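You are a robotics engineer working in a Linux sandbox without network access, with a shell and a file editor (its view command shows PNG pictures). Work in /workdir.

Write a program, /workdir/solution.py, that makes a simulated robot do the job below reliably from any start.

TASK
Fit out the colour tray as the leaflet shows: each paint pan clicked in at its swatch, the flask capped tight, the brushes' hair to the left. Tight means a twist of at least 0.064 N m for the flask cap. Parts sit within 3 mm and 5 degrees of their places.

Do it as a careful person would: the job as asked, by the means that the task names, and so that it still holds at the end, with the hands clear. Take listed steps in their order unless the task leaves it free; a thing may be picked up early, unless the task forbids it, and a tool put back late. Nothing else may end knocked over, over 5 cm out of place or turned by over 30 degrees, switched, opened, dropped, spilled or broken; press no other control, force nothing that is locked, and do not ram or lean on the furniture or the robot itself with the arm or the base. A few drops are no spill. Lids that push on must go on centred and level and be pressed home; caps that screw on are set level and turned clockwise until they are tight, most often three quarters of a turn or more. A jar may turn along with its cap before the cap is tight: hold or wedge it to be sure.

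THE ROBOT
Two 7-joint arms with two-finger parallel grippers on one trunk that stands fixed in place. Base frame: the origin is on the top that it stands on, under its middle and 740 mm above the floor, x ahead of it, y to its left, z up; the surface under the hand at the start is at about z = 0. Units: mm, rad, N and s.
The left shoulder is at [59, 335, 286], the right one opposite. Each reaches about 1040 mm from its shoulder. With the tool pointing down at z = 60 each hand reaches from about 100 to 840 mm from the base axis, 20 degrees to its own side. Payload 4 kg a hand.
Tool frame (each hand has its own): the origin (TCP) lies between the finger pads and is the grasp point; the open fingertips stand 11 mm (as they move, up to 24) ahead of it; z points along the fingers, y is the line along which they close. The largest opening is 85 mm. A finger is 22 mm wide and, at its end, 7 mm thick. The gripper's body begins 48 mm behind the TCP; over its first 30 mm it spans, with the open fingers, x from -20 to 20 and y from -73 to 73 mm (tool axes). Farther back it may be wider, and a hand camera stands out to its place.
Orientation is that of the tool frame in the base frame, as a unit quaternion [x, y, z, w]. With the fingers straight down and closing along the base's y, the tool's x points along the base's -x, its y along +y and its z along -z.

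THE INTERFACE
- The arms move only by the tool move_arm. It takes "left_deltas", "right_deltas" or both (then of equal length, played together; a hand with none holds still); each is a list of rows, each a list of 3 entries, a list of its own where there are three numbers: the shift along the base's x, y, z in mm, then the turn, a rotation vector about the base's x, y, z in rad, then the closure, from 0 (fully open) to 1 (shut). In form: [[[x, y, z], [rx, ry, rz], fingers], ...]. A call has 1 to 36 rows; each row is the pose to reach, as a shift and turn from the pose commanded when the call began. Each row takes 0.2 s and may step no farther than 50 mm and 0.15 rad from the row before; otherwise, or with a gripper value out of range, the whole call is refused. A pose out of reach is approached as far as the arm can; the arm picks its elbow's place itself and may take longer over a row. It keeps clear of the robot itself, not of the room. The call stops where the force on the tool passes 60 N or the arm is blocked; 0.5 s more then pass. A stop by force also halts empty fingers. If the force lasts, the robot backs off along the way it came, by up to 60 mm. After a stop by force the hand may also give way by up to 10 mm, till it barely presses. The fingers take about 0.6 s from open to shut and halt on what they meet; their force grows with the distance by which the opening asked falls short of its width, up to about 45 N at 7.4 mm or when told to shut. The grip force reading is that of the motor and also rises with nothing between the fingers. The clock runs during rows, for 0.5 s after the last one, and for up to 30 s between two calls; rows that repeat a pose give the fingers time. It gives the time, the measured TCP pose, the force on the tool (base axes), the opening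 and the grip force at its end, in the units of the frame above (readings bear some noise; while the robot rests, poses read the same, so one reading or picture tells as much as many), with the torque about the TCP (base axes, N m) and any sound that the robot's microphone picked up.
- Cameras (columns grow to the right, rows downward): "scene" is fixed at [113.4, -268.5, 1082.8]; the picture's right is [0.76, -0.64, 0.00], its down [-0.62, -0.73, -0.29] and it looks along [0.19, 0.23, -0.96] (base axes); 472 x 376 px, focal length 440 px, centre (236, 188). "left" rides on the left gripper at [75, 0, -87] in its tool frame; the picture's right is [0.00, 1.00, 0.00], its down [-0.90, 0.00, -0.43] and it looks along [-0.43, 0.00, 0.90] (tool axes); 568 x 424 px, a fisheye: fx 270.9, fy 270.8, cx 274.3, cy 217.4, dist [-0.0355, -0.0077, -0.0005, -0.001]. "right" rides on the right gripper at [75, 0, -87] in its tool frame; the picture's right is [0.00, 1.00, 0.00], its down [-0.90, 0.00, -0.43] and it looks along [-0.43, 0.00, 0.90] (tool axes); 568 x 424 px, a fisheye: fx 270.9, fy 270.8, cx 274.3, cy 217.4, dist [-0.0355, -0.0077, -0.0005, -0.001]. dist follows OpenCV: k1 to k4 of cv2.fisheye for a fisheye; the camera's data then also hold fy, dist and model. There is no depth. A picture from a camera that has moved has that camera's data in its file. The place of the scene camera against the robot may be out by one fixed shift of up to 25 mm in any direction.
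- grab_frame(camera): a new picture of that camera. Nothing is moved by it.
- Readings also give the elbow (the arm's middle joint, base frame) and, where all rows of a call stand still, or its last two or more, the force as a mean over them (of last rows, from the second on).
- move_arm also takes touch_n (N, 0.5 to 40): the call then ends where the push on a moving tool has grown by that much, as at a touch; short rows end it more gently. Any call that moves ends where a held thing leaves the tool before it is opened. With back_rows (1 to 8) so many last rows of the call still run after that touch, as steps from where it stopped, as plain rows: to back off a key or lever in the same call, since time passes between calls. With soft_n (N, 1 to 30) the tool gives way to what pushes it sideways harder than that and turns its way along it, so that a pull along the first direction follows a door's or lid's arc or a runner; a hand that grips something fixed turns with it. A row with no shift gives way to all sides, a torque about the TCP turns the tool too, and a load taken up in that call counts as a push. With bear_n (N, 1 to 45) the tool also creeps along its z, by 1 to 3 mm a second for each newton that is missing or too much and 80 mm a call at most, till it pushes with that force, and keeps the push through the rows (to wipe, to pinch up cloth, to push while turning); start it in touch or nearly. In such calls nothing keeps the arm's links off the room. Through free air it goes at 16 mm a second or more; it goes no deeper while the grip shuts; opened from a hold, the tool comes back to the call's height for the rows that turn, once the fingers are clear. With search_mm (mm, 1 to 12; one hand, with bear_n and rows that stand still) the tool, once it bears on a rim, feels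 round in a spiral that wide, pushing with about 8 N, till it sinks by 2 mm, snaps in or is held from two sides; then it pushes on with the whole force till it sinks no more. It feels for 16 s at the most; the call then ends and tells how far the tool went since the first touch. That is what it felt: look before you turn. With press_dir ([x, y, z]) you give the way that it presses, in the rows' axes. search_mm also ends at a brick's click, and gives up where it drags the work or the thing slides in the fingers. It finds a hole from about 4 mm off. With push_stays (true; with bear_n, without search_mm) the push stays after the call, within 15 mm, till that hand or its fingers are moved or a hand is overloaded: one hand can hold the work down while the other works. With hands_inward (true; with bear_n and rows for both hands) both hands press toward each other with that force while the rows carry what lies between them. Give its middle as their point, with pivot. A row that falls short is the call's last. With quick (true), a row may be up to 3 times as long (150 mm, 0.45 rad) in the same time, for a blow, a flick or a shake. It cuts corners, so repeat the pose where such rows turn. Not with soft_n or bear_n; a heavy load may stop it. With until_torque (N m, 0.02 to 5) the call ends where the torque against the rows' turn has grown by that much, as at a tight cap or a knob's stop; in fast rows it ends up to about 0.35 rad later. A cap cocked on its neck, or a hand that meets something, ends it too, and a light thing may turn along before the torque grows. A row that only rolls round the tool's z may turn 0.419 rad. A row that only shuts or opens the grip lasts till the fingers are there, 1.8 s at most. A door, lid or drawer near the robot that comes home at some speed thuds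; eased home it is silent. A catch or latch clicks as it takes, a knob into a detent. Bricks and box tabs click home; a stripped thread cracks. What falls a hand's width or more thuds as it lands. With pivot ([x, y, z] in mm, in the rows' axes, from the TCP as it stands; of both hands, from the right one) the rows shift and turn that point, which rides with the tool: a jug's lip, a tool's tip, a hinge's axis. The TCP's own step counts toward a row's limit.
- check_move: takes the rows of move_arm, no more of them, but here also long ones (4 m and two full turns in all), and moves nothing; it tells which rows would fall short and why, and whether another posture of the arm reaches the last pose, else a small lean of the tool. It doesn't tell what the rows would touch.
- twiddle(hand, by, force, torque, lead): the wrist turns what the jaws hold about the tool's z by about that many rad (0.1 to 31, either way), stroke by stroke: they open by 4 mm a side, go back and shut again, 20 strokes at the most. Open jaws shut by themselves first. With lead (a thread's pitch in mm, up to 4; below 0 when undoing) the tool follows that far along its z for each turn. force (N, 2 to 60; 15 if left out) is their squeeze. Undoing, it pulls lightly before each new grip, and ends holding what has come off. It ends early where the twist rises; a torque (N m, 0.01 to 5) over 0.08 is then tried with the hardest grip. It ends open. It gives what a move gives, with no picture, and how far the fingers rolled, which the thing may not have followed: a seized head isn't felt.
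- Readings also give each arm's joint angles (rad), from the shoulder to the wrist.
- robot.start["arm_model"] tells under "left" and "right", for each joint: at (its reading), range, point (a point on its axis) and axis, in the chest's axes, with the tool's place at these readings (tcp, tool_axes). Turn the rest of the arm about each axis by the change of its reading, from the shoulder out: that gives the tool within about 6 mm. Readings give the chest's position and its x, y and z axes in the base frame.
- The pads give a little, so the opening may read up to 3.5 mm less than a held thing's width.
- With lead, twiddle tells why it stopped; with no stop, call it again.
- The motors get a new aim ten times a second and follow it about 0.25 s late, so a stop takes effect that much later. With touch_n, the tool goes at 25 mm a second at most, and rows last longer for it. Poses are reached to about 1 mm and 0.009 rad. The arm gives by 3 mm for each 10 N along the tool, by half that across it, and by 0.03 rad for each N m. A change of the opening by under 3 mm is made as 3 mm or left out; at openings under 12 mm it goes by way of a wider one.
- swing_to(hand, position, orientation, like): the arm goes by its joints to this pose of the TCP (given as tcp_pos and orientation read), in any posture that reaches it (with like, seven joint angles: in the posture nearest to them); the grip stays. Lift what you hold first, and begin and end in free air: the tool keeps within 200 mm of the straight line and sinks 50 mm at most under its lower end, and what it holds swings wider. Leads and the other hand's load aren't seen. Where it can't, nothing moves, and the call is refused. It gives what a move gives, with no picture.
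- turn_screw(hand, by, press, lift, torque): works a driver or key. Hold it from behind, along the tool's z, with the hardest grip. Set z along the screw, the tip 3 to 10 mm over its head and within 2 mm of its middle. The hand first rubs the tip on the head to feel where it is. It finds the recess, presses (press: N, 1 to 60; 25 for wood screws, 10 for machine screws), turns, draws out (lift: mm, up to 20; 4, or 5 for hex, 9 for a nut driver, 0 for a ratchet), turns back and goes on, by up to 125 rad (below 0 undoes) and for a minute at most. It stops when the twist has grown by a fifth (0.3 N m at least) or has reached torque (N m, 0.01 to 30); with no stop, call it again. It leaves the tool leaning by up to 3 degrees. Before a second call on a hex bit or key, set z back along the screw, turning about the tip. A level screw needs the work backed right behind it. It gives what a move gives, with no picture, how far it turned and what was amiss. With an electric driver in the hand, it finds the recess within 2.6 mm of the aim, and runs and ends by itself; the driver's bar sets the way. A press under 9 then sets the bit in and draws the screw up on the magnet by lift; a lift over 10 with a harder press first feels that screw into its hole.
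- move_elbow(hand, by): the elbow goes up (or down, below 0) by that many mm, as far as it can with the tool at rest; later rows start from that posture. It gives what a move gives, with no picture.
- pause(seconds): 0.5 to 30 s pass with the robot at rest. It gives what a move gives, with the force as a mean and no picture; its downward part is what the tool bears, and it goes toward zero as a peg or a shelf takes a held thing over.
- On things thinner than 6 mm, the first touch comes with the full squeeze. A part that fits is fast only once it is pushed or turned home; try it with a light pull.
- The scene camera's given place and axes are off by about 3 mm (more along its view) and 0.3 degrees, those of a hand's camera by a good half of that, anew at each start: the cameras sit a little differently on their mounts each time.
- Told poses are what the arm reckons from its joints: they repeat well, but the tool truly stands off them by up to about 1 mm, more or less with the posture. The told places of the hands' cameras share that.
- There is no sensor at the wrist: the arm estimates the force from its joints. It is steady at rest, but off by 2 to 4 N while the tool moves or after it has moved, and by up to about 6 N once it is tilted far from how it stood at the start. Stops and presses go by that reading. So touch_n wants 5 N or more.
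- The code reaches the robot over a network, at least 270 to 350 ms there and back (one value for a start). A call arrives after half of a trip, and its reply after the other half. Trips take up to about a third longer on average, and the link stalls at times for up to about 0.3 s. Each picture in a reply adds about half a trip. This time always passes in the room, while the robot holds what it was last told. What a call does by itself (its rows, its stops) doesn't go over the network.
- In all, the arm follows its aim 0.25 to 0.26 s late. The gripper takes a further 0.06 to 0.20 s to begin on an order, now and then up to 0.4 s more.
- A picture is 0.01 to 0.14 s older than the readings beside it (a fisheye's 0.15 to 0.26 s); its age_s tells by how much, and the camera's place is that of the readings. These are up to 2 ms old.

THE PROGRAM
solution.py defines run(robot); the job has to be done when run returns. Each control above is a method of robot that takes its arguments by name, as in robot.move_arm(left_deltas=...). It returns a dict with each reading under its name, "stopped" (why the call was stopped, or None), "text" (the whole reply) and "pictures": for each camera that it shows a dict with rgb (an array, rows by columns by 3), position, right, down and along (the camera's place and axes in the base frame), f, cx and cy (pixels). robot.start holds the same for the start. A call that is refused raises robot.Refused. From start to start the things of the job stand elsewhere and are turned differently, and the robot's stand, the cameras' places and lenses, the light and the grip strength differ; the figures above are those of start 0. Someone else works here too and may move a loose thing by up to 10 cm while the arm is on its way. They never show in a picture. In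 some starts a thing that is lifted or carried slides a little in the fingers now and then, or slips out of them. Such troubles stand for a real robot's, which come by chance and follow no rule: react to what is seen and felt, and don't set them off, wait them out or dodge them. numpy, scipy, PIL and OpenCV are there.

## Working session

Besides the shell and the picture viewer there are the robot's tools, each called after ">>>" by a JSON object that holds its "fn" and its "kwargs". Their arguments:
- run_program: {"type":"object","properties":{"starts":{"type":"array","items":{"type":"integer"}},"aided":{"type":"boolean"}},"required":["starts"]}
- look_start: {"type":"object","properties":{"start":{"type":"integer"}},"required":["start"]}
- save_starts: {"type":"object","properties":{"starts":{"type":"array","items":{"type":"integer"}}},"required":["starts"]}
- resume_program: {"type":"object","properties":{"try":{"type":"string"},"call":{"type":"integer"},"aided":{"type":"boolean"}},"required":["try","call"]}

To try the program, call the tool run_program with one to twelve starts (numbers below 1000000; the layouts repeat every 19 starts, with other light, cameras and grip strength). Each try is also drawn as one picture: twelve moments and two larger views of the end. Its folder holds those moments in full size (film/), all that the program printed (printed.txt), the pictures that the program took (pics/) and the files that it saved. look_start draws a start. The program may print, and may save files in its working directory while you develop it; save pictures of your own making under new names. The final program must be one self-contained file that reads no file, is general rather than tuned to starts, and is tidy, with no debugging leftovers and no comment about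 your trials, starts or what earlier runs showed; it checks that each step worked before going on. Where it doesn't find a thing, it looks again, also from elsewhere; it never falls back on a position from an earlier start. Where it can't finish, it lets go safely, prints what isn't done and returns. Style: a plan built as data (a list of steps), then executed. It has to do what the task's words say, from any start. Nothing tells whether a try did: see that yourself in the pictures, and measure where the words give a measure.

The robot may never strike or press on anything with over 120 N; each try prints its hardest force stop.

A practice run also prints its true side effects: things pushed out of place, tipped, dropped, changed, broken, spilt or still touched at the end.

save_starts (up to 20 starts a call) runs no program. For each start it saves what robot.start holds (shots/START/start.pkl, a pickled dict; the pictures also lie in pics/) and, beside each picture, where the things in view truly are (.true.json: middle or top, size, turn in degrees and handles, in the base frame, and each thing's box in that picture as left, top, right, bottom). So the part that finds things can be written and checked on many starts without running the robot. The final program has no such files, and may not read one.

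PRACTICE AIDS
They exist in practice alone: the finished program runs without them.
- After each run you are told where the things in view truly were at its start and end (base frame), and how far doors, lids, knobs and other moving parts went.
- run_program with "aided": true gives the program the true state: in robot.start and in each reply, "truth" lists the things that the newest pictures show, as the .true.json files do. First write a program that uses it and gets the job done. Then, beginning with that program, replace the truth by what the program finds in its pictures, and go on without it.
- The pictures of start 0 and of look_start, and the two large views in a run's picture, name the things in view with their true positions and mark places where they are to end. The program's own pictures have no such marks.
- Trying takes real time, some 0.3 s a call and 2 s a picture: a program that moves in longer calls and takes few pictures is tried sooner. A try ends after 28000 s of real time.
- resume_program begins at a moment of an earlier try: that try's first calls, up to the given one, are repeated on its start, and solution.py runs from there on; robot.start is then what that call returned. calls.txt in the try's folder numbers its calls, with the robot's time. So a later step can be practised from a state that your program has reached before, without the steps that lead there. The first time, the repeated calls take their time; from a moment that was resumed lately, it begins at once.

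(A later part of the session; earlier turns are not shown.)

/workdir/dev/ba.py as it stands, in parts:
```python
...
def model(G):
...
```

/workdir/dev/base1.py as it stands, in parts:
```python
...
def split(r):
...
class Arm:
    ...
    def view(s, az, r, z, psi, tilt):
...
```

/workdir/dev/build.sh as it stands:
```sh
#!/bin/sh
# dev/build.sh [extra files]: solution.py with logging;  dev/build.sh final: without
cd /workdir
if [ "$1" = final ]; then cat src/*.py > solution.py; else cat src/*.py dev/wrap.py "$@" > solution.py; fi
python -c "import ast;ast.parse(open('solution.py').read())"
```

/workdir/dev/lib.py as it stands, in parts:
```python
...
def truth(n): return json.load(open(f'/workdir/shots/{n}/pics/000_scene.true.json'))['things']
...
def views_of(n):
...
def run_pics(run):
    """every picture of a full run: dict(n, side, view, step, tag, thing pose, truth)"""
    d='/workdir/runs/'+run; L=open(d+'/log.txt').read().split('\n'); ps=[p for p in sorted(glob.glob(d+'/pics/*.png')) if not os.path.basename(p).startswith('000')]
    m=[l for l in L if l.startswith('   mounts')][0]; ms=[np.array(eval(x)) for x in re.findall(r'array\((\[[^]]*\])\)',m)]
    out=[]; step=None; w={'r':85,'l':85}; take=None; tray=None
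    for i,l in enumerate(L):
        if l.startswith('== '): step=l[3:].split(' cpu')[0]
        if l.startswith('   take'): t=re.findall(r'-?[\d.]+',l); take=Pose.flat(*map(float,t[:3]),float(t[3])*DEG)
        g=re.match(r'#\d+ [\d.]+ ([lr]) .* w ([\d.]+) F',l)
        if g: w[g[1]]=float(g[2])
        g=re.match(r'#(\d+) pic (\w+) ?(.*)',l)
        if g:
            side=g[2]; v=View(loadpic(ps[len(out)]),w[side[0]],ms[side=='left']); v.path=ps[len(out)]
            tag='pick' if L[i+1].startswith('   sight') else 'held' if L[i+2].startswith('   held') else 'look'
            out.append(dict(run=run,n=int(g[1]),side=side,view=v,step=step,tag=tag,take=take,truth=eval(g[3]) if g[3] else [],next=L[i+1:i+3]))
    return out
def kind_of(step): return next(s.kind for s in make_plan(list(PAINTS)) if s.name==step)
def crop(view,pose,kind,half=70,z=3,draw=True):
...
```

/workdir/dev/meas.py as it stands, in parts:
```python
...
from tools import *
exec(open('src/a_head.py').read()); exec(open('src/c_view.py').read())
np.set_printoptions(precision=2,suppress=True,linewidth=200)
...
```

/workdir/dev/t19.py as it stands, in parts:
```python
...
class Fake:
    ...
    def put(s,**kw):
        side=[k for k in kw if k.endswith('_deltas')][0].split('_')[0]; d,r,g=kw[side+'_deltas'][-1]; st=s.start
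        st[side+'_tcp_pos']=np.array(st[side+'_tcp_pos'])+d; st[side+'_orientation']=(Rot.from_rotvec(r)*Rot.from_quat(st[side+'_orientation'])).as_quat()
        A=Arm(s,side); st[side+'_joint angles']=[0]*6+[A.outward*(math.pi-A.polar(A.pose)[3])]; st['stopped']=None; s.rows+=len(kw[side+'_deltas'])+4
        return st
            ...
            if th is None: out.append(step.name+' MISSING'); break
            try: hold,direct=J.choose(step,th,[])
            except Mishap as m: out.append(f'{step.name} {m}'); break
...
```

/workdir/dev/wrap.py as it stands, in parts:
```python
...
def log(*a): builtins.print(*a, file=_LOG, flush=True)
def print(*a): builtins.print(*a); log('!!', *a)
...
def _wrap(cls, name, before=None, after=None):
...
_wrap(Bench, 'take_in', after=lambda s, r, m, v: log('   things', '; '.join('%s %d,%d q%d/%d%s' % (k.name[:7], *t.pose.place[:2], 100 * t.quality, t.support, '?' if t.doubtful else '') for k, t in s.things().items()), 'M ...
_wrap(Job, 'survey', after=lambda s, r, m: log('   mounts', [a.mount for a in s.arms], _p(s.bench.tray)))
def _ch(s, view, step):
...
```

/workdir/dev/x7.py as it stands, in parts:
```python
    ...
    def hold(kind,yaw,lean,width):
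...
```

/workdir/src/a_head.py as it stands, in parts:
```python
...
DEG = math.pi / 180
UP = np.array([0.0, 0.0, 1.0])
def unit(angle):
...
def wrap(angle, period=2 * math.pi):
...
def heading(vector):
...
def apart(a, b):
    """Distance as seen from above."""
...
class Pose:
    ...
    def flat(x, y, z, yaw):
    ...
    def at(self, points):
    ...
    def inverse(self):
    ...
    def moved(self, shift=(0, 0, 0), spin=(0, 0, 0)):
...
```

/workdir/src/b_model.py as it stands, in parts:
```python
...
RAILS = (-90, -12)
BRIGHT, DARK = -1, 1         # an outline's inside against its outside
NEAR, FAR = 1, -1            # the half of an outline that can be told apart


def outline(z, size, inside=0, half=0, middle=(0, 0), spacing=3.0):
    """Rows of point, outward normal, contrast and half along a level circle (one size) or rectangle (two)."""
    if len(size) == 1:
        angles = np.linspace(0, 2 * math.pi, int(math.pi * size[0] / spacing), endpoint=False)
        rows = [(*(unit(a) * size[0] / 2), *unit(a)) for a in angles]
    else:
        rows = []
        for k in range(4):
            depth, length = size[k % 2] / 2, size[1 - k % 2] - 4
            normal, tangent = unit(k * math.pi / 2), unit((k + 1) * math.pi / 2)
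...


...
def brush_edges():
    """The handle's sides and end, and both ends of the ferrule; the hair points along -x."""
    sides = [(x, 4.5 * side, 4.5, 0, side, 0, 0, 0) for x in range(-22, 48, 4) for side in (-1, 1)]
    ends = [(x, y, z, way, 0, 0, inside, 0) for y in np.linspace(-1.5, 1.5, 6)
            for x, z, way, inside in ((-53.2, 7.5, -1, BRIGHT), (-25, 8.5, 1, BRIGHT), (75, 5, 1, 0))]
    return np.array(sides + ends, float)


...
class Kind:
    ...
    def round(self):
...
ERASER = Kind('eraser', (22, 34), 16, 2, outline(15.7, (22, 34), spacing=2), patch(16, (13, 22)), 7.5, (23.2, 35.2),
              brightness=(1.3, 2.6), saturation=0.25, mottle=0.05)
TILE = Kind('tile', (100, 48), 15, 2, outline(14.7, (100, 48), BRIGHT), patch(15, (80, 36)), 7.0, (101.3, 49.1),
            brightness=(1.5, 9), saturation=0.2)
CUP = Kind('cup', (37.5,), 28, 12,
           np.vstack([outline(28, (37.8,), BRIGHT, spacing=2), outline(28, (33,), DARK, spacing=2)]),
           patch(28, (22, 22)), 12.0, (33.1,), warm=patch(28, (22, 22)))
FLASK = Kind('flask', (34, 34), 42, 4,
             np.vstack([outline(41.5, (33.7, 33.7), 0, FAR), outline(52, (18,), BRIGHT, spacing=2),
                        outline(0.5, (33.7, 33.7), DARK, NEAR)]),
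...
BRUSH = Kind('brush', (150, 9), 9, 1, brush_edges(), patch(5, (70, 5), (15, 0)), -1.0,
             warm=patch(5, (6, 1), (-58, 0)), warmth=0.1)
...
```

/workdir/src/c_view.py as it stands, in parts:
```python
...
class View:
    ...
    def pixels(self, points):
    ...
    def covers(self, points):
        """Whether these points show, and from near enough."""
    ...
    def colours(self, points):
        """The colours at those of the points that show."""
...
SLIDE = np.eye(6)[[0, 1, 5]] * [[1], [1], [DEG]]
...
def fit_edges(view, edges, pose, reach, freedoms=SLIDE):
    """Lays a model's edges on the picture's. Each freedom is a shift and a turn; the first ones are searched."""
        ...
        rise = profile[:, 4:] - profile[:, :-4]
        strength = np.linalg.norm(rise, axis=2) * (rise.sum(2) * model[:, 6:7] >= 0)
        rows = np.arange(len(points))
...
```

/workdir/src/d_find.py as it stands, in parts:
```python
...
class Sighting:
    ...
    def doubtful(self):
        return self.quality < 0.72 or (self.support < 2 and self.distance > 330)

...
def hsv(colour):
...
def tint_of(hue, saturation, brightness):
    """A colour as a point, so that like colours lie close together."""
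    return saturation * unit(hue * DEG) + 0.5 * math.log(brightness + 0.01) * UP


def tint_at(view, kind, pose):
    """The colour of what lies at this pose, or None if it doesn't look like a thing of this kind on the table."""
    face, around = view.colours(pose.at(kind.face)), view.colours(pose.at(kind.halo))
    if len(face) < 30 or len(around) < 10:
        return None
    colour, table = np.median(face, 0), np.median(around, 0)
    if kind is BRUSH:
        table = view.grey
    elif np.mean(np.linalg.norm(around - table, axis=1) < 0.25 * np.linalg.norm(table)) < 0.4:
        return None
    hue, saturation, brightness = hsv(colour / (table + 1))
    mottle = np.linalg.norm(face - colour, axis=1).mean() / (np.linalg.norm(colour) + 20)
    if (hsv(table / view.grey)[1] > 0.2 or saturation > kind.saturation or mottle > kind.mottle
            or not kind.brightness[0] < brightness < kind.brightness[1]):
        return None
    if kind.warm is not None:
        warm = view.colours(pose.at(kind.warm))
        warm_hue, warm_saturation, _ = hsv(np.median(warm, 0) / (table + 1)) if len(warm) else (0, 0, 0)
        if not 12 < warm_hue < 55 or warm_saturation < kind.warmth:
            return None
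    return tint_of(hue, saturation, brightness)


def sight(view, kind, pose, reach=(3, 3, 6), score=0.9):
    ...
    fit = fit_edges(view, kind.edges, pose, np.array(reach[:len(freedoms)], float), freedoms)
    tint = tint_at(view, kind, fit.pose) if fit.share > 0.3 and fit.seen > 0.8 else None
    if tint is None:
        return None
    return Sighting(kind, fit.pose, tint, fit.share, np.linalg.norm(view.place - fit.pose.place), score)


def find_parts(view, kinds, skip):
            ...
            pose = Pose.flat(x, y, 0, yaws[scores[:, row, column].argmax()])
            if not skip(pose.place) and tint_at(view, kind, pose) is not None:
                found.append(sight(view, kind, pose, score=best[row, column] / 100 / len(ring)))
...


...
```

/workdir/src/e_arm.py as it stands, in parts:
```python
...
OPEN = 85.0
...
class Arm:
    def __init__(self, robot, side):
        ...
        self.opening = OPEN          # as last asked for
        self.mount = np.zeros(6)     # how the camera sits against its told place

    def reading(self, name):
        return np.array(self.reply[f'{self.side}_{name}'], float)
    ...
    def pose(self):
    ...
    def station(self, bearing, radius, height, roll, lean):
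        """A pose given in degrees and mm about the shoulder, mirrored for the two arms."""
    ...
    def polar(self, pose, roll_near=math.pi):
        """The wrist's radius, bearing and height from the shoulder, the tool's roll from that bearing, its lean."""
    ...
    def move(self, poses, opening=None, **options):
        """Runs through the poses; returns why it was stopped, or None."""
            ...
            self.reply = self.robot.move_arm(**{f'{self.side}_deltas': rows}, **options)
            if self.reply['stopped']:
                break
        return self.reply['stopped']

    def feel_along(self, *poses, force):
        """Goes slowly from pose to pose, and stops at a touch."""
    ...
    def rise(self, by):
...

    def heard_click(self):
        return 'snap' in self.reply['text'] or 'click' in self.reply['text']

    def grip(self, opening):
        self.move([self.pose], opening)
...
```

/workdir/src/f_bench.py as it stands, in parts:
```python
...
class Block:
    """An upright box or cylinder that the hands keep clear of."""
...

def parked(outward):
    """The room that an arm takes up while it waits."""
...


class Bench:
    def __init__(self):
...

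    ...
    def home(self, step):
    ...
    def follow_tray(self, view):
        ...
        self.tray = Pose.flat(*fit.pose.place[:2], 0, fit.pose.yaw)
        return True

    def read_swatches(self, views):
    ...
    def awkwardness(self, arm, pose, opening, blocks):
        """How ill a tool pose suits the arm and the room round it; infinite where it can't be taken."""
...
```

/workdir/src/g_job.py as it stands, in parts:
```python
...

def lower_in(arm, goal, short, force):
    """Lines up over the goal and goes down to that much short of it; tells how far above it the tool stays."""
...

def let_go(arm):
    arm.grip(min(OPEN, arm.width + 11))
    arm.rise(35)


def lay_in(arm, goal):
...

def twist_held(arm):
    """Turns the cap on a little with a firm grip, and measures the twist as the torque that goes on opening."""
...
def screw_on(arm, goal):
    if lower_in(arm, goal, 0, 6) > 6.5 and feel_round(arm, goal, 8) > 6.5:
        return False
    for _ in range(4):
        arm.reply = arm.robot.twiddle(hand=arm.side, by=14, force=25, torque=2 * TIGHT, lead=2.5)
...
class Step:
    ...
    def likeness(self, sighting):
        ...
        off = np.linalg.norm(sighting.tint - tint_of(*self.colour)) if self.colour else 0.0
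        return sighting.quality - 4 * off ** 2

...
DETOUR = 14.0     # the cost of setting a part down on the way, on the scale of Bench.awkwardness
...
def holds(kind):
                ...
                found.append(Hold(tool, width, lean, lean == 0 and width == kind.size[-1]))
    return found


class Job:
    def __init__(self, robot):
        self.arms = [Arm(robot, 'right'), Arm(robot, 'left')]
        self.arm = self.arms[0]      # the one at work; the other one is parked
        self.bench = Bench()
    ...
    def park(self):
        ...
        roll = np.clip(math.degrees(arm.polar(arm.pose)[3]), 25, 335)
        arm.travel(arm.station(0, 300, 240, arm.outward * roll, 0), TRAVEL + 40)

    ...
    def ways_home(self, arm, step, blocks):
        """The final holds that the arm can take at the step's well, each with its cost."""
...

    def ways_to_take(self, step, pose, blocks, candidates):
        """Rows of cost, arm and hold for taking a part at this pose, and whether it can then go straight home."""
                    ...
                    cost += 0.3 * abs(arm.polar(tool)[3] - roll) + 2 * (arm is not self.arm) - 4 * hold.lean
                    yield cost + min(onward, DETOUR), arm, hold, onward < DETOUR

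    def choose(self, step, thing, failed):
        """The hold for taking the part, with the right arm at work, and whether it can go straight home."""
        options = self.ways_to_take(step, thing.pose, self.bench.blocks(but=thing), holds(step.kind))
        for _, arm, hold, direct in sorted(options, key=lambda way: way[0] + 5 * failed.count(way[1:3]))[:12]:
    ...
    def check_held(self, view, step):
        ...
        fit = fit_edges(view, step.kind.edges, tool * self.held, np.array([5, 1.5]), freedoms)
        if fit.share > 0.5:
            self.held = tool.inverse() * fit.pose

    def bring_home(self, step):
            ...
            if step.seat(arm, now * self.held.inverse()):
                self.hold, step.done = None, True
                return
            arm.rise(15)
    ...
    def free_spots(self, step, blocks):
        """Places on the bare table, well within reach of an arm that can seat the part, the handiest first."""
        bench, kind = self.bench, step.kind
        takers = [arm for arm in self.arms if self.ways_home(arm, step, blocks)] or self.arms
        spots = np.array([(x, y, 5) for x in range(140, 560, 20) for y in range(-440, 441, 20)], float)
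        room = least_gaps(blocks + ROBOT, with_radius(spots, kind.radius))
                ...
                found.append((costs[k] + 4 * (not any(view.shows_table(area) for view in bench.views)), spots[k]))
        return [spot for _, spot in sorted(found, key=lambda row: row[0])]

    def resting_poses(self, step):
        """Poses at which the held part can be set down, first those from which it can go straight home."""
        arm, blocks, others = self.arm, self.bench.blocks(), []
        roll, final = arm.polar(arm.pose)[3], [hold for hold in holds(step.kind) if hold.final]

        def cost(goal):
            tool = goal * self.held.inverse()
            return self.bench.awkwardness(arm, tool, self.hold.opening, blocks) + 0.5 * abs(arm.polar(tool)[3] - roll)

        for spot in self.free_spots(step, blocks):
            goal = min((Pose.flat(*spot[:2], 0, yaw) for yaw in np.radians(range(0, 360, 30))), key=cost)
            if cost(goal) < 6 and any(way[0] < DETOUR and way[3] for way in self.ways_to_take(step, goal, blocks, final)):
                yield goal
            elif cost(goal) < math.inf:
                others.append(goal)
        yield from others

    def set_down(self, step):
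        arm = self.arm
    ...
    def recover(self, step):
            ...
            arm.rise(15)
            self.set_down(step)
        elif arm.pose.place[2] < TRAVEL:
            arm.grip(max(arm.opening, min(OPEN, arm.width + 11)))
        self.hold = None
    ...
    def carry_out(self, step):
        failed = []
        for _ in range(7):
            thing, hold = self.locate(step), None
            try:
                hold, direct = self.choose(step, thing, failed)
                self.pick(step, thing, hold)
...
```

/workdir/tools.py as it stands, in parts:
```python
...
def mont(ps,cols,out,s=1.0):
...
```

View /workdir/v/a.png

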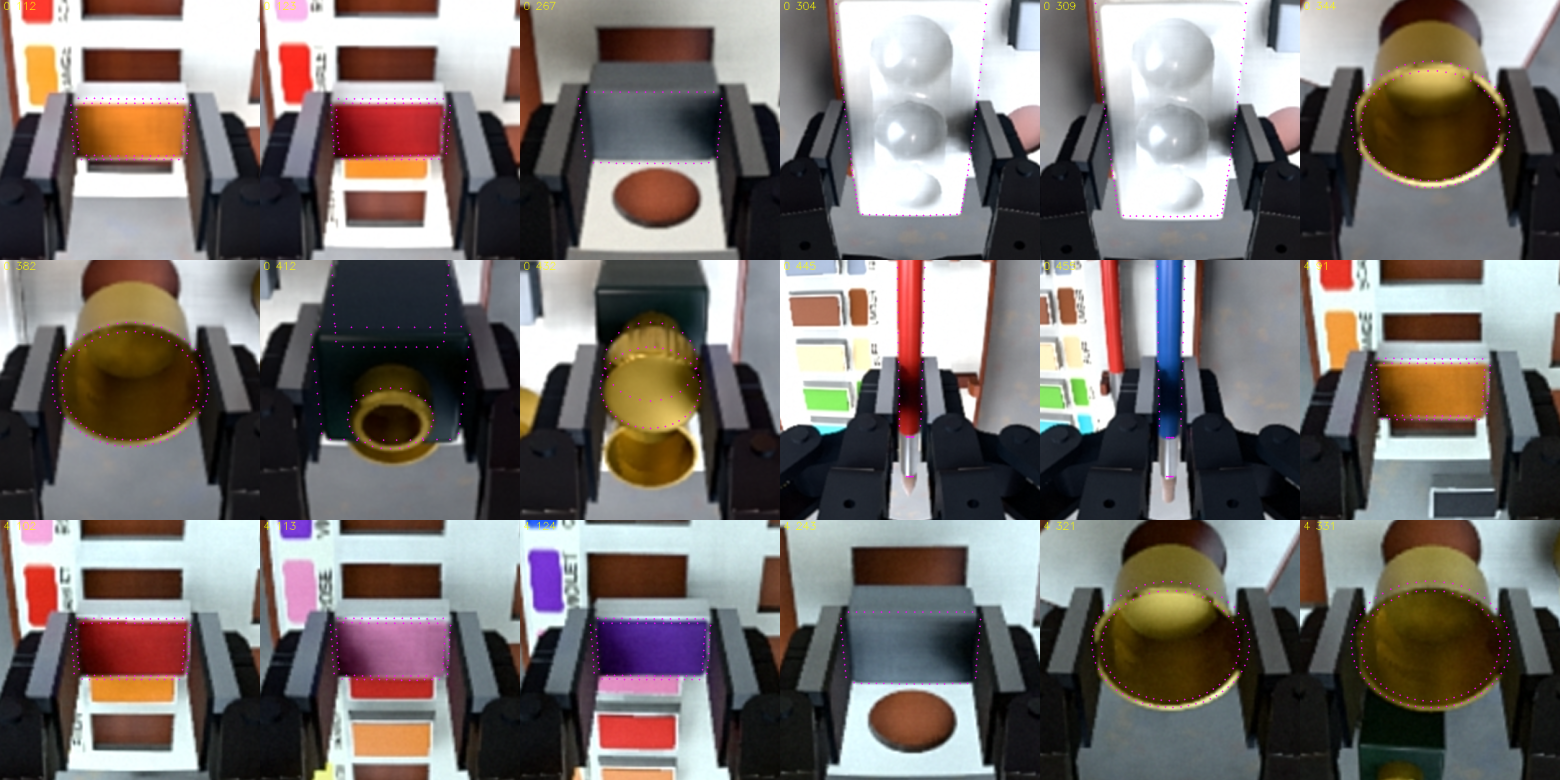

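```bash
cd /workdir && python - <<'EOF'
import re
p='src/b_model.py'; s=open(p).read()
s=s.replace("""BRIGHT, DARK = -1, 1         # an outline's inside against its outside
""","""EITHER, BRIGHT, DARK, WARM = range(4)    # an outline's inside against its outside
OUTWARD = np.array([(0, 0, 0), (-1, -1, -1), (1, 1, 1), (-1, 0, 1)])    # how red, green and blue then change
""")
s=s.replace("def outline(z, size, inside=0,","def outline(z, size, inside=EITHER,")
s=s.replace("(x, 4.5 * side, 4.5, 0, side, 0, 0, 0)","(x, 4.5 * side, 4.5, 0, side, 0, EITHER, 0)").replace("(75, 5, 1, 0))","(75, 5, 1, EITHER))").replace("(33.7, 33.7), 0, FAR)","(33.7, 33.7), EITHER, FAR)")
open(p,'w').write(s)
p='src/c_view.py'; s=open(p).read()
s=s.replace("(rise.sum(2) * model[:, 6:7] >= 0)","((rise * OUTWARD[model[:, 6:7].astype(int)]).sum(2) >= 0)")
open(p,'w').write(s)
EOF
cat > dev/t23.py <<'EOF'
exec(open('dev/lib.py').read())
cv2.setNumThreads(1)
V={CUP:{'old':CUP.edges,
 'warm':outline(28,(37.8,),WARM,spacing=2),
 'warm+in':np.vstack([outline(28,(37.8,),WARM,spacing=2),outline(28,(33,),DARK,spacing=4)]),
 'warm+foot':np.vstack([outline(27.5,(37.8,),WARM,spacing=2),outline(0.5,(32,),WARM,NEAR,spacing=4)]),
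 'all':np.vstack([outline(27.5,(37.8,),WARM,spacing=2),outline(28,(33,),DARK,spacing=5),outline(0.5,(32,),WARM,NEAR,spacing=5)])},
 TILE:{'old':TILE.edges,'sil':np.vstack([outline(14.5,(100,48),BRIGHT,FAR),outline(0.5,(100,48),BRIGHT,NEAR)]),
 'both':np.vstack([outline(14.5,(100,48),BRIGHT),outline(0.5,(100,48),BRIGHT,NEAR)])},
 ERASER:{'old':ERASER.edges,'both':np.vstack([outline(15.7,(22,34),spacing=2),outline(0.5,(22,34),EITHER,NEAR)])}}
KEY={CUP:'cup',TILE:'tile',ERASER:'eraser'}
near=[r for run in ('015_start0','015_start4') for r in run_pics(run) if r['tag']=='pick']
far=[(views_of(n)[0],truth(n)) for n in range(19)]
for k,vs in V.items():
  for name,e in vs.items():
    def fit(v,t,reach):
        p=Pose.flat(*t['centre'][:2],0,t['yaw']*DEG); m=2 if k.round else 3
        if k is ERASER and 0: p=p.moved(spin=UP*math.pi/2)
        f=fit_edges(v,e,p,np.array(reach[:m],float),SLIDE[:m]); d=f.pose.place-p.place; w=v.place-p.place; w=unit(heading(w))
        return f.share,d@w,d@np.cross(UP,w)
    N=np.array([fit(r['view'],min(r['truth'][1:],key=lambda t:apart(t['centre'],r['take'].place)),(7,7,10)) for r in near if kind_of(r['step']) is k])
    F=np.array([fit(v,t,(3,3,6)) for views,T in far for t in T if KEY[k] in t['name'] for v in views if v.covers(Pose.flat(*t['centre'][:2],0,0).at(k.halo))])
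    print(k.name,name.ljust(9),'near share',np.percentile(N[:,0],[0,50]),'toward',N[:,1].mean().round(2),N[:,1].std().round(2),'| far',np.percentile(F[:,0],[10,25,50,75]),'toward',np.median(F[:,1]).round(2),'p90 err',np.percentile(np.hypot(F[:,1],F[:,2]),90).round(1))
EOF
timeout 550 python dev/t23.py
```

```text
Traceback (most recent call last):
  File "/workdir/dev/t23.py", line 21, in <module>
    N=np.array([fit(r['view'],min(r['truth'][1:],key=lambda t:apart(t['centre'],r['take'].place)),(7,7,10)) for r in near if kind_of(r['step']) is k])
                              ~~~^^^^^^^^^^^^^^^^^^^^^^^^^^^^^^^^^^^^^^^^^^^^^^^^^^^^^^^^^^^^^^^^
  File "/workdir/dev/t23.py", line 21, in <lambda>
    N=np.array([fit(r['view'],min(r['truth'][1:],key=lambda t:apart(t['centre'],r['take'].place)),(7,7,10)) for r in near if kind_of(r['step']) is k])
                                                                    ~^^^^^^^^^^
TypeError: tuple indices must be integers or slices, not str
```

```bash
cd /workdir && sed -i "s/truth=eval(g\[3\]) if g\[3\] else \[\]/truth=[dict(zip(('name','centre','yaw','tilt'),t)) for t in (eval(g[3]) if g[3] else []) if 'colour' not in t[0]]/" dev/lib.py && sed -i "s/r\['truth'\]\[1:\]/r['truth']/" dev/t23.py && timeout 550 python dev/t23.py
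```

```text
cup old       near share [0.26 0.45] toward -0.9 0.58 | far [0.54 0.63 0.78 0.88] toward -0.18 p90 err 1.8
cup warm      near share [0.49 0.66] toward -0.8 0.64 | far [0.47 0.57 0.64 0.71] toward 0.81 p90 err 3.3
cup warm+in   near share [0.42 0.52] toward -0.81 0.64 | far [0.5  0.56 0.63 0.68] toward 0.35 p90 err 2.3
cup warm+foot near share [0.51 0.77] toward -1.05 0.59 | far [0.49 0.56 0.63 0.72] toward 0.27 p90 err 2.5
cup all       near share [0.48 0.65] toward -1.07 0.57 | far [0.53 0.57 0.65 0.71] toward 0.17 p90 err 2.1
tile old       near share [0.78 0.84] toward 0.28 0.66 | far [1. 1. 1. 1.] toward 0.63 p90 err 2.0
tile sil       near share [0.76 0.84] toward -0.12 0.94 | far [0.5  0.51 0.66 0.84] toward 0.13 p90 err 2.3
tile both      near share [0.6  0.77] toward 0.07 0.67 | far [0.67 0.68 0.74 0.86] toward 0.42 p90 err 1.8
eraser old       near share [0.5  0.75] toward -0.06 0.17 | far [0.98 1.   1.   1.  ] toward 0.39 p90 err 1.6
eraser both      near share [0.57 0.64] toward -0.47 0.65 | far [0.77 0.83 0.9  0.96] toward 0.3 p90 err 1.6
```

```bash
cd /workdir && cat > dev/t23.py <<'EOF'
exec(open('dev/lib.py').read())
cv2.setNumThreads(1)
o=outline
V={CUP:{'old':CUP.edges,
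 'either':np.vstack([o(28,(37.8,),EITHER,spacing=2),o(28,(33,),DARK,spacing=2)]),
 'either2':np.vstack([o(27.5,(37.5,),EITHER,spacing=2),o(28,(33,),DARK,spacing=4)]),
 'sil':np.vstack([o(27.5,(37.5,),WARM,FAR,spacing=2),o(0.5,(32,),WARM,NEAR,spacing=2)]),
 'sil37':np.vstack([o(27,(37,),WARM,FAR,spacing=2),o(0.5,(32,),WARM,NEAR,spacing=2)]),
 'sil+':np.vstack([o(27,(37,),WARM,FAR,spacing=2),o(28,(37,),BRIGHT,NEAR,spacing=2),o(0.5,(32,),WARM,NEAR,spacing=2)]),
 'either3':np.vstack([o(27.5,(37.2,),EITHER,spacing=2),o(28,(33,),DARK,spacing=3),o(0.5,(32,),DARK,NEAR,spacing=3)]),
}}
KEY={CUP:'cup',TILE:'tile',ERASER:'eraser'}
near=[r for run in ('015_start0','015_start4') for r in run_pics(run) if r['tag']=='pick']
far=[(views_of(n)[0],truth(n)) for n in range(19)]
ims=[]
for k,vs in V.items():
  for name,e in vs.items():
    def fit(v,t,reach,show=False):
        p=Pose.flat(*t['centre'][:2],0,t['yaw']*DEG); m=2 if k.round else 3
        f=fit_edges(v,e,p,np.array(reach[:m],float),SLIDE[:m]); d=f.pose.place-p.place; w=v.place-p.place; w=unit(heading(w))
        if show:
            im=crop(v,f.pose,k,60,3,False); c=v.pixels(f.pose.at([0,0,k.height]))
            for q in v.pixels(f.pose.at(e[:,:3])): cv2.circle(im,tuple(np.rint((q-c+60)*3).astype(int)),1,(255,0,255),-1)
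            for q in f.matches[1]: cv2.circle(im,tuple(np.rint((q-c+60)*3).astype(int)),1,(0,255,0),-1)
            ims.append(im)
        return f.share,d@w,d@np.cross(UP,w)
    N=np.array([fit(r['view'],min(r['truth'],key=lambda t:apart(t['centre'],r['take'].place)),(7,7,10),name=='sil+') for r in near if kind_of(r['step']) is k])
    F=np.array([fit(v,t,(3,3,6)) for views,T in far for t in T if KEY[k] in t['name'] for v in views if v.covers(Pose.flat(*t['centre'][:2],0,0).at(k.halo))])
    print(k.name,name.ljust(9),'near share',np.percentile(N[:,0],[0,50]),'toward',N[:,1].mean().round(2),N[:,1].std().round(2),'| far',np.percentile(F[:,0],[10,25,50,75]),'toward',np.median(F[:,1]).round(2),'p90 err',np.percentile(np.hypot(F[:,1],F[:,2]),90).round(1))
mont(ims[1:5],4,'v/a.png',0.9)
EOF
timeout 550 python dev/t23.py
```

```text
cup old       near share [0.26 0.45] toward -0.9 0.58 | far [0.54 0.63 0.78 0.88] toward -0.18 p90 err 1.8
cup either    near share [0.33 0.48] toward -0.83 0.63 | far [0.52 0.58 0.62 0.7 ] toward 0.07 p90 err 1.8
cup either2   near share [0.42 0.61] toward -1.02 0.54 | far [0.53 0.59 0.64 0.69] toward 0.27 p90 err 2.0
cup sil       near share [0.54 0.78] toward -0.59 0.61 | far [0.52 0.59 0.72 0.81] toward 0.84 p90 err 3.1
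cup sil37     near share [0.7  0.82] toward -0.8 0.78 | far [0.6  0.66 0.78 0.87] toward 0.56 p90 err 2.8
cup sil+      near share [0.67 0.81] toward -0.64 0.53 | far [0.57 0.67 0.78 0.84] toward 0.86 p90 err 2.8
cup either3   near share [0.43 0.65] toward -0.9 0.5 | far [0.56 0.61 0.68 0.73] toward 0.3 p90 err 1.9
```

View /workdir/v/a.png

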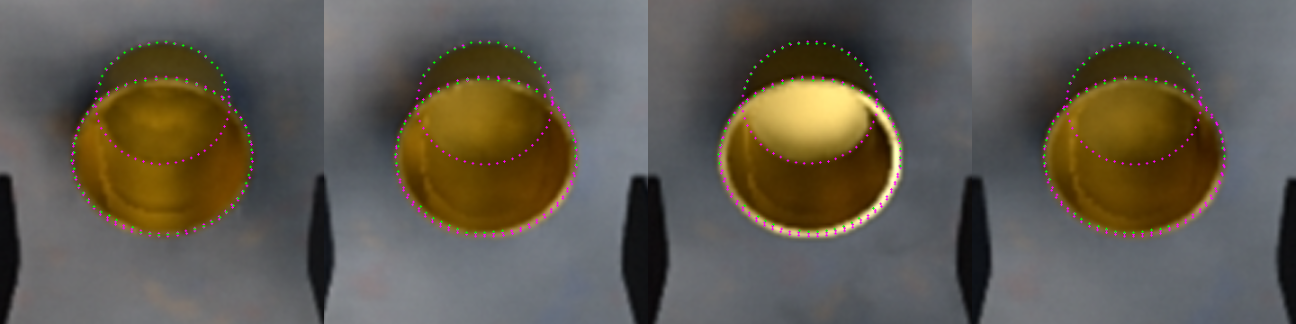

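```bash
cd /workdir && python - <<'EOF'
def sub(p,*pairs):
    s=open(p).read()
    for a,b in zip(pairs[::2],pairs[1::2]):
        assert s.count(a)==1,(p,a,s.count(a)); s=s.replace(a,b)
    open(p,'w').write(s)
open('dev/sub.py','w').write('''def sub(p,*pairs):
    s=open(p).read()
    for a,b in zip(pairs[::2],pairs[1::2]):
        assert s.count(a)==1,(p,a,s.count(a)); s=s.replace(a,b)
    open(p,'w').write(s)
def between(p,a,b,new):
    s=open(p).read(); i=s.index(a); j=s.index(b,i) if b else len(s); open(p,'w').write(s[:i]+new+s[j:])
''')
exec(open('dev/sub.py').read())
sub('src/b_model.py',"np.vstack([outline(28, (37.8,), BRIGHT, spacing=2), outline(28, (33,), DARK, spacing=2)]),",
"""np.vstack([outline(27.3, (37.2,), WARM, FAR, spacing=2), outline(28, (37.2,), BRIGHT, NEAR, spacing=2),
                      outline(0.5, (32,), WARM, NEAR, spacing=2)]),""")
sub('src/d_find.py','''    """A colour as a point, so that like colours lie close together."""
    return saturation * unit(hue * DEG) + 0.5 * math.log(brightness + 0.01) * UP''',
'''    """A colour as a point, so that like colours lie close together. Bright light washes out the vivid ones."""
    return min(saturation, 0.55) * unit(hue * DEG) + 0.5 * math.log(min(brightness, 1.65) + 0.01) * UP''',
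"return self.quality < 0.72 or (self.support < 2 and self.distance > 330)","return (self.quality < 0.72 and self.support < 4) or (self.support < 2 and self.distance > 330)",
'''def tint_at(view, kind, pose):
    """The colour of what lies at this pose, or None if it doesn't look like a thing of this kind on the table."""
    face, around = view.colours(pose.at(kind.face)), view.colours(pose.at(kind.halo))
    if len(face) < 30 or len(around) < 10:
        return None
    colour, table = np.median(face, 0), np.median(around, 0)
    if kind is BRUSH:
        table = view.grey
    elif np.mean(np.linalg.norm(around - table, axis=1) < 0.25 * np.linalg.norm(table)) < 0.4:
        return None
    hue, saturation, brightness = hsv(colour / (table + 1))
    mottle = np.linalg.norm(face - colour, axis=1).mean() / (np.linalg.norm(colour) + 20)
    if (hsv(table / view.grey)[1] > 0.2 or saturation > kind.saturation or mottle > kind.mottle
            or not kind.brightness[0] < brightness < kind.brightness[1]):
        return None
    if kind.warm is not None:
        warm = view.colours(pose.at(kind.warm))
        warm_hue, warm_saturation, _ = hsv(np.median(warm, 0) / (table + 1)) if len(warm) else (0, 0, 0)
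        if not 12 < warm_hue < 55 or warm_saturation < kind.warmth:
            return None
    return tint_of(hue, saturation, brightness)
''','''def appearance(view, kind, pose):
    """The colour of what lies at this pose, and whether it looks like a thing of this kind on the table."""
    face, around = view.colours(pose.at(kind.face)), view.colours(pose.at(kind.halo))
    if len(face) < 30 or len(around) < 10:
        return None, False
    colour, table = np.median(face, 0), view.grey if kind is BRUSH else np.median(around, 0)
    hue, saturation, brightness = hsv(colour / (table + 1))
    mottle = np.linalg.norm(face - colour, axis=1).mean() / (np.linalg.norm(colour) + 20)
    even = kind is BRUSH or np.mean(np.linalg.norm(around - table, axis=1) < 0.25 * np.linalg.norm(table)) > 0.4
    likely = (even and hsv(table / view.grey)[1] < 0.2 and saturation <= kind.saturation and mottle <= kind.mottle
              and kind.brightness[0] < brightness < kind.brightness[1])
    if likely and kind.warm is not None:
        warm = view.colours(pose.at(kind.warm))
        warm_hue, warm_saturation, _ = hsv(np.median(warm, 0) / (table + 1)) if len(warm) else (0, 0, 0)
        likely = 12 < warm_hue < 55 and warm_saturation > kind.warmth
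    return tint_of(hue, saturation, brightness), likely
''',
'''    tint = tint_at(view, kind, fit.pose) if fit.share > 0.3 and fit.seen > 0.8 else None
    if tint is None:
        return None
    return Sighting(kind, fit.pose, tint, fit.share, np.linalg.norm(view.place - fit.pose.place), score)
''','''    tint, likely = appearance(view, kind, fit.pose)
    distance = np.linalg.norm(view.place - fit.pose.place)
    unmistakable = distance < 210 and fit.share > 0.6 and tint is not None
    if fit.share > 0.3 and fit.seen > 0.8 and (likely or unmistakable):
        return Sighting(kind, fit.pose, tint, fit.share, distance, score)
    return None
''',"tint_at(view, kind, pose) is not None:","appearance(view, kind, pose)[1]:")
sub('src/e_arm.py',"""        self.mount = np.zeros(6)     # how the camera sits against its told place
""","""        self.mount = np.zeros(6)     # how the camera sits against its told place
        self.clicks = 0              # how many were heard while it moved
""","""            if self.reply['stopped']:
                break
""","""            self.clicks += any(sound in self.reply['text'] for sound in ('snap', 'click'))
            if self.reply['stopped']:
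                break
""","""    def heard_click(self):
        return 'snap' in self.reply['text'] or 'click' in self.reply['text']

""","""    def let_go(self):
        here = self.pose
        self.move([here, here.moved(35 * UP)], min(OPEN, self.width + 11))

""")
between('src/f_bench.py','def parked(','class Bench','''PARKING = (350, 450)    # radius and height at which a hand waits, straight ahead of its shoulder


def parked(outward):
    """The room that an arm takes up while it waits."""
    return [Block(Pose.flat(60 + PARKING[0], 330 * outward, PARKING[1] - 20, 0), (160,), 400),
            Block(Pose.flat(90, 330 * outward, 280, 0), (180,), 500)]


''')
between('src/g_job.py','def lower_in(','def twist_held','''def lower_in(arm, goal, force):
    """Lines up over the goal and goes down till the part touches."""
    arm.feel_along(goal.moved(10 * UP), goal.moved(-3 * UP), force=force)


def above(arm, goal):
    return arm.pose.place[2] - goal.place[2]


def feel_round(arm, force):
    """For a part that has come down on the rim."""
    arm.move([arm.pose] * 3, bear_n=force, search_mm=3.5)


def lay_in(arm, goal):
    """For a part that drops into its well or notch."""
    lower_in(arm, goal, 7)
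    for _ in range(2):
        if 1.6 < above(arm, goal) < 7:
            feel_round(arm, 10)
    return above(arm, goal) <= 1.6


def click_in(arm, goal):
    clicks = arm.clicks
    lower_in(arm, goal, 8)
    if 2.8 < above(arm, goal) < 7 and arm.clicks == clicks:
        feel_round(arm, 20)
    for force in (20, 30):
        if above(arm, goal) <= 2.8 and arm.clicks == clicks:
            arm.move([arm.pose] * 3, bear_n=force)
    return arm.clicks > clicks


''')
sub('src/g_job.py','''    if lower_in(arm, goal, 0, 6) > 6.5 and feel_round(arm, goal, 8) > 6.5:
        return False
''','''    lower_in(arm, goal, 6)
    if above(arm, goal) > 6.5:
        feel_round(arm, 8)
    if above(arm, goal) > 6.5:
        return False
''','''            arm.rise(35)
            return True
''','''            return True
''','''        return sighting.quality - 4 * off ** 2''','''        return sighting.quality - 0.5 * math.tanh(8 * off ** 2)''',
"self.arm = self.arms[0] ","self.arm = self.arms[1] ",
"arm.station(0, 300, 240, arm.outward * roll, 0)","arm.station(0, *PARKING, arm.outward * roll, 0)",
'''        if fit.share > 0.5:
            self.held''','''        if fit.share > 0.6 and np.linalg.norm(fit.pose.place - (tool * self.held).place) > 2.3:
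            self.held''',
'''                self.hold, step.done = None, True
''','''                arm.let_go()
                self.hold, step.done = None, True
''',"                let_go(arm)\n","                arm.let_go()\n",
'''    def ways_to_take(self, step, pose, blocks, candidates):''','''    def ways_to_take(self, step, pose, blocks, candidates, detour):''',
"yield cost + min(onward, DETOUR), arm, hold, onward < DETOUR","yield cost + min(onward, detour), arm, hold, onward < detour",
'''    def choose(self, step, thing, failed):''','''    def choose(self, step, thing, failed, detour):''',
"self.bench.blocks(but=thing), holds(step.kind))","self.bench.blocks(but=thing), holds(step.kind), detour)",
'''        takers = [arm for arm in self.arms if self.ways_home(arm, step, blocks)] or self.arms
''','''        efforts = [min((cost for cost, _ in self.ways_home(arm, step, blocks)), default=math.inf) for arm in self.arms]
        takers = [arm for arm, effort in zip(self.arms, efforts) if effort <= min(efforts) + 4]
''','''        return [spot for _, spot in sorted(found, key=lambda row: row[0])]
''','''        return found
''','''"""Places on the bare table, well within reach of an arm that can seat the part, the handiest first."""''','''"""Rows of cost and place on the bare table, well within reach of an arm that can seat the part."""''',
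'''        failed = []
        for _ in range(7):''','''        failed, detour = [], DETOUR
        for _ in range(8):''',"self.choose(step, thing, failed)","self.choose(step, thing, failed, detour)",
'''                self.set_down(step)
            except''','''                self.set_down(step)
                detour += DETOUR
            except''')
between('src/g_job.py','    def resting_poses(','    def set_down','''    def resting_poses(self, step):
        """Poses at which the held part can be set down, first those with the easiest way home."""
        arm, blocks, rows = self.arm, self.bench.blocks(), []
        roll, final = arm.polar(arm.pose)[3], [hold for hold in holds(step.kind) if hold.final]

        def effort(goal):
            tool = goal * self.held.inverse()
            return self.bench.awkwardness(arm, tool, self.hold.opening, blocks) + 0.5 * abs(arm.polar(tool)[3] - roll)

        for cost, spot in self.free_spots(step, blocks):
            goal = min((Pose.flat(*spot[:2], 0, yaw) for yaw in np.radians(range(0, 360, 30))), key=effort)
            onward = min((way[0] for way in self.ways_to_take(step, goal, blocks, final, 3 * DETOUR)), default=99)
            rows.append((cost + effort(goal) + onward, goal))
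        return [goal for cost, goal in sorted(rows, key=lambda row: row[0]) if cost < math.inf]

''')
sub('dev/t19.py','J.choose(step,th,[])','J.choose(step,th,[],DETOUR*(k+1))',"st['stopped']=None;","st['stopped']=None; st['text']='';")
EOF
nproc; (for g in "0 1 2 3 4" "5 6 7 8 9" "10 11 12 13 14" "15 16 17 18"; do timeout 560 python dev/t19.py $g > "v/t19_${g%% *}.txt" 2>&1 & done; wait); cat v/t19_0.txt v/t19_5.txt v/t19_10.txt v/t19_15.txt
```

```text
2
0 9s+16s rows 955 orange(120,162)r aw1.6 | red pa(510,105)r aw1.6 | pink p(262,130)r | blue p(108,108)r aw1.9 | teal p(238,248)r | grey p?(147,62)l | eraser(181,-158)l | back c(146,-269)r 29°->(340,-280) | back c(450,-265)r | flask(258,-341)r 16°->(360,-400) | flask(360,-400)r | flask (191,-343)r 23°->(340,-340) | flask (340,-340)r
1 9s+12s rows 1058 orange(23,255)l 36° aw7.8->(180,20) | orange(180,20)l | pink p(274,269)r aw1.6 | blue p(136,169)r | buff p(206,188)r | grey p(188,226)r aw2.7 | black (324,241)r | back c(218,-211)l | flask (107,-223)r 29°->(180,0) | flask (180,0)r
2 10s+8s rows 947 orange?(299,626)l aw5.5 | blue p(103,165)r aw2.5 | teal p(235,454)l 16°->(320,440) | teal p(320,440)l | buff p(184,341)l 29°->(180,80) | buff p(180,80)l | grey p?(134,403)l 29° aw2.5->(180,80) | grey p(180,80)l | eraser(410,-105)l | flask (119,-157)l | red br(523,118)l | blue b(486,117)l
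3 9s+17s rows 1162 yellow(294,318)l 8°->(340,340) | yellow(340,340)l | orange(198,339)l 23°->(340,340) | orange(340,340)l | pink p(263,224)r | blue p(111,128)r aw1.8 | teal p(183,258)r 16°->(180,60) | teal p(180,60)r | buff p(198,149)r | back c(285,-331)r 8°->(380,-220) | back c(219,-234)l | flask(152,-155)l | flask (151,-243)l 16°->(140,-100) | flask (140,-100)l | red br(518,20)l | blue b(482,20)l
4 8s+10s rows 877 orange(107,88)r aw2.5 | red pa(513,76)r | pink p(372,135)r | purple(486,175)r aw2.5 | blue p(189,-24)r | teal p(327,184)r | green (436,108)r | buff p(325,73)r | eraser(125,-210)l 16°->(180,-120) | eraser(180,-120)l | flask (217,-399)r 23°->(320,-420) | flask (320,-420)r
5 10s+20s rows 1240 orange(-10,280)l 29° aw3.0->(360,280) | orange(360,280)l | pink p(96,177)l 23°->(360,260) | pink p(360,260)l | blue p(156,178)r | teal p(217,229)r | green (240,286)r aw2.8 | buff p(229,167)r | umber (286,289)r aw2.3 | grey p(166,267)r 16°->(280,200) | grey p(280,200)r | black (353,159)r | eraser(198,-252)r 16°->(360,-240) | eraser(360,-240)r | mixing(295,-338)r 23°->(320,220) | mixing(320,220)l | back c(150,-457)r 23°->(340,-260) | back c(340,-260)r | flask(12,-109)r 29° aw2.5->(340,-260) | flask(340,-260)r | flask (184,-388)r 23°->(340,-320) | flask (340,-320)r | blue b(373,-58)l
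6 9s+14s rows 1063 orange(224,392)l 16°->(360,320) | orange(360,320)l | pink p(293,288)r aw2.1 | blue p(167,134)r | teal p(301,355)l 8°->(400,340) | teal p(400,340)l | grey p(144,228)l 23°->(400,320) | grey p(400,320)l | eraser(395,-204)l | mixing(83,-188)r 23° aw1.7->(140,-40) | mixing(140,-40)r | flask(255,-228)l | flask (147,-300)l 23°->(200,-140) | flask (200,-140)l | red br(517,20)l | blue b(481,19)l
7 9s+11s rows 1017 orange(154,218)l 23°->(320,240) | orange(320,240)l | blue p(137,120)r | teal p(192,120)r | grey p(242,236)r aw1.5 | black (299,99)r | front cup MISSING | flask (183,-306)r 23°->(300,-180) | flask (300,-180)r
8 9s+16s rows 1053 orange?(154,378)l 36° aw2.0->(360,320) | orange(360,320)l | pink p(258,275)r aw1.6 | teal p(218,345)l 16°->(380,240) | teal p(380,240)l | buff p(194,223)r aw2.2 | grey p(281,328)l 8°->(340,320) | grey p(340,320)l | eraser(500,-98)l aw1.5 | back c(223,-310)r 16°->(340,-300) | back c(349,-204)r | flask(118,-156)l | flask (105,-230)l 16°->(180,-120) | flask (180,-120)l | red br?(517,27)l | blue b(475,29)l
9 8s+9s rows 1118 orange(42,100)r 16° aw3.2->(180,-60) | orange(180,-60)r | red pa(503,70)r | pink p(321,207)r | blue p(100,36)l 36°->(140,-20) | blue p(140,-20)l | eraser(176,-126)l | mixing(195,-475)r 16°->(340,-440) | mixing(340,-440)r | flask(270,-361)r 8°->(320,-420) | flask(320,-420)r | flask (223,-288)l aw4.5 | red br(515,-103)l aw1.7
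10 9s+17s rows 1123 orange(190,213)r aw1.9 | red pa(504,-12)r | pink p(334,141)r | purple(518,89)r aw1.7 | blue p(97,13)r 29°->(160,120) | blue p(160,120)r | teal p(239,176)r | green (446,158)r | buff p(195,43)r | umber ?(498,143)l | mixing(531,-457)r->(420,100) | mixing(420,100)l | back c(195,-432)l 36°->(160,-60) | back c(160,-60)r | flask(92,-142)l aw2.8 | flask (160,-342)l 23°->(160,-60) | flask (160,-60)r
11 10s+9s rows 984 orange(103,139)r aw2.0 | red pa(464,122)r | pink p(235,190)r | grey p(150,183)r | black (478,28)r | eraser(196,-178)l | flask(216,-246)l aw2.7 | flask (273,-443)r 8°->(320,-440) | flask (320,-440)r
12 11s+21s rows 1244 orange(0,216)l 36°->(400,140) | orange(400,140)l | pink p(168,124)r | teal p(154,210)l 23°->(400,140) | teal p(400,140)l | grey p(28,120)l 23° aw1.6->(240,120) | grey p(240,120)l | mixing(132,-493)r 36°->(420,100) | mixing(420,100)l | front (300,-319)r 8°->(240,120) | front (240,120)l | flask(-26,-105)l 42° aw9.4->(240,120) | flask(240,120)l | flask (20,-231)l 29°->(360,120) | flask (360,120)l | red br?(414,-80)l | blue b(372,-79)l
13 8s+10s rows 1082 orange(102,262)l 36°->(160,0) | orange(160,0)l | pink p(258,303)r aw2.1 | blue p(87,142)l 23°->(160,0) | blue p(160,0)l | grey p(234,368)l 16°->(380,240) | grey p(380,240)l | eraser(284,-356)r 8°->(140,120) | eraser(140,120)r | flask(93,-43)r 23°->(140,80) | flask(140,80)r | flask (221,-220)l | red br(507,18)l | blue b(467,14)l
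14 9s+6s rows 803 orange(149,226)l 29°->(160,-20) | orange(160,-20)l | grey p?(143,128)r | black (369,124)r | flask(179,-199)l | flask (247,-331)l aw4.6 | red br(515,-84)l aw1.6 | blue b(478,-84)l
15 9s+17s rows 1011 yellow(248,206)r | orange(86,178)r 16°->(140,180) | orange(140,180)r | red pa(459,131)r | pink p(377,175)r | grey p(85,92)r aw3.3 | black (375,128)r | mixing(297,-478)r->(300,160) | mixing(300,160)l | back c(140,-23)l | front (124,-267)l 23°->(140,-120) | front (140,-120)l | flask (206,-339)r 23°->(400,-320) | flask (400,-320)r | red br?(505,4)r aw1.9
16 10s+12s rows 936 orange(258,368)l 16°->(440,280) | orange(440,280)l | pink p(257,293)r aw1.9 | blue p(163,194)r | grey p(151,303)l 29°->(400,320) | grey p(400,320)l | eraser(257,-207)l | flask (210,-327)r 23°->(340,-320) | flask (340,-320)r
17 9s+11s rows 944 orange(210,224)r | red pa(367,175)r | pink p(306,184)r | blue p(114,98)r | teal p(266,248)r aw2.8 | green (436,190)r aw1.7 | buff p(315,139)r | grey p(165,157)r | black (443,140)r | flask(147,-140)l | flask (214,-276)l 16°->(180,-100) | flask (180,-100)l | red br(510,-90)l | blue b(474,-90)l
18 9s+11s rows 967 orange(187,183)r | red pa(510,50)r | pink p(161,136)r | teal p(196,247)l 16°->(320,240) | teal p(320,240)l | back c(143,-127)l | front (180,-215)l aw2.3 | flask(188,-342)l 29°->(180,0) | flask(180,0)l | flask (216,-429)r 16°->(320,-420) | flask (320,-420)r | red br?(522,-81)r
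```

```bash
cd /workdir && python - <<'EOF'
exec(open('dev/sub.py').read())
sub('dev/wrap.py',"_wrap(Job, 'survey',","""def _seat(f):
    def g(arm, goal):
        r = f(arm, goal); log('   seat', r, 'above %.1f' % above(arm, goal), 'off', (arm.pose.place - goal.place)[:2]); return r
    return g
lay_in, click_in, screw_on = map(_seat, (lay_in, click_in, screw_on))
_twist = twist_held
def twist_held(arm):
    r = _twist(arm); log('   twist %.3f' % r); return r
_wrap(Job, 'survey',""")
EOF
cat > dev/sum.py <<'EOF'
import sys,re,glob
for pat in sys.argv[1:]:
  for d in sorted(glob.glob('/workdir/runs/'+pat+'*')):
    L=open(d+'/log.txt').read().split('\n'); out=[]; t=0; cur=None; things=0
    for l in L:
        g=re.match(r'#(\d+) ([\d.]+) ([lr]) ',l)
        if g: t=float(g[2]); n=g[1]
        if l.startswith('== '):
            if cur: out.append('%s %ds%s'%(cur[0],t-cur[1],cur[2]))
            cur=[l[3:].split(' cpu')[0].replace(' pan',''),t,'']
            if not out: out.append('survey %ds'%t)
        if l.startswith('   things'):
            things+=1
            if things==1: out0=[x for x in l[10:].split(' MISSING')[0].split('; ') if '?' in x]+[l.split('MISSING')[1].strip()]
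            elif cur: cur[2]+=' look'
        if cur is None:
            if l.startswith('!!'): out.append(l)
            continue
        if l.startswith('   take'): w=l.split(); cur[2]+=' '+w[-6][0]+('' if w[-1]=='direct' else '>'+w[-2])
        if 'search_mm' in l: cur[2]+=' S'
        elif 'bear_n' in l: cur[2]+=' P'
        if l.startswith('   seat'): w=l.split(); cur[2]+=' %s%s'%('' if w[1]=='True' else 'FAIL#%s:'%n,w[3])
        if l.startswith('   twist'): cur[2]+=' T'+l.split()[1]
        if l.startswith('   held'):
            m=re.findall(r'\[[^]]*\]',l)
            if m[0]!=m[1]: cur[2]+=' slid#%s%s'%(n,m[1])
        if l.startswith('!!'): cur[2]+=' !#%s %s!'%(n,l.split(': ',1)[-1][:70])
        if 'heard' in l and 'snap' not in l: cur[2]+=' #%s %s'%(n,re.search(r'heard[^\']*',l)[0])
        if g and re.search(r'stopped in',l) and 'touch' not in l.split('stopped in')[1] and 'search_mm' not in l: cur[2]+=' STOP#%s %s'%(n,l.split('hand): ')[-1][:40])
    out.append('%s %ds%s'%(cur[0],t-cur[1],cur[2]))
    print(d.split('/')[-1],out0,' | '.join(out),'|',L[-2])
EOF
dev/build.sh
```

```text
(no output)
```

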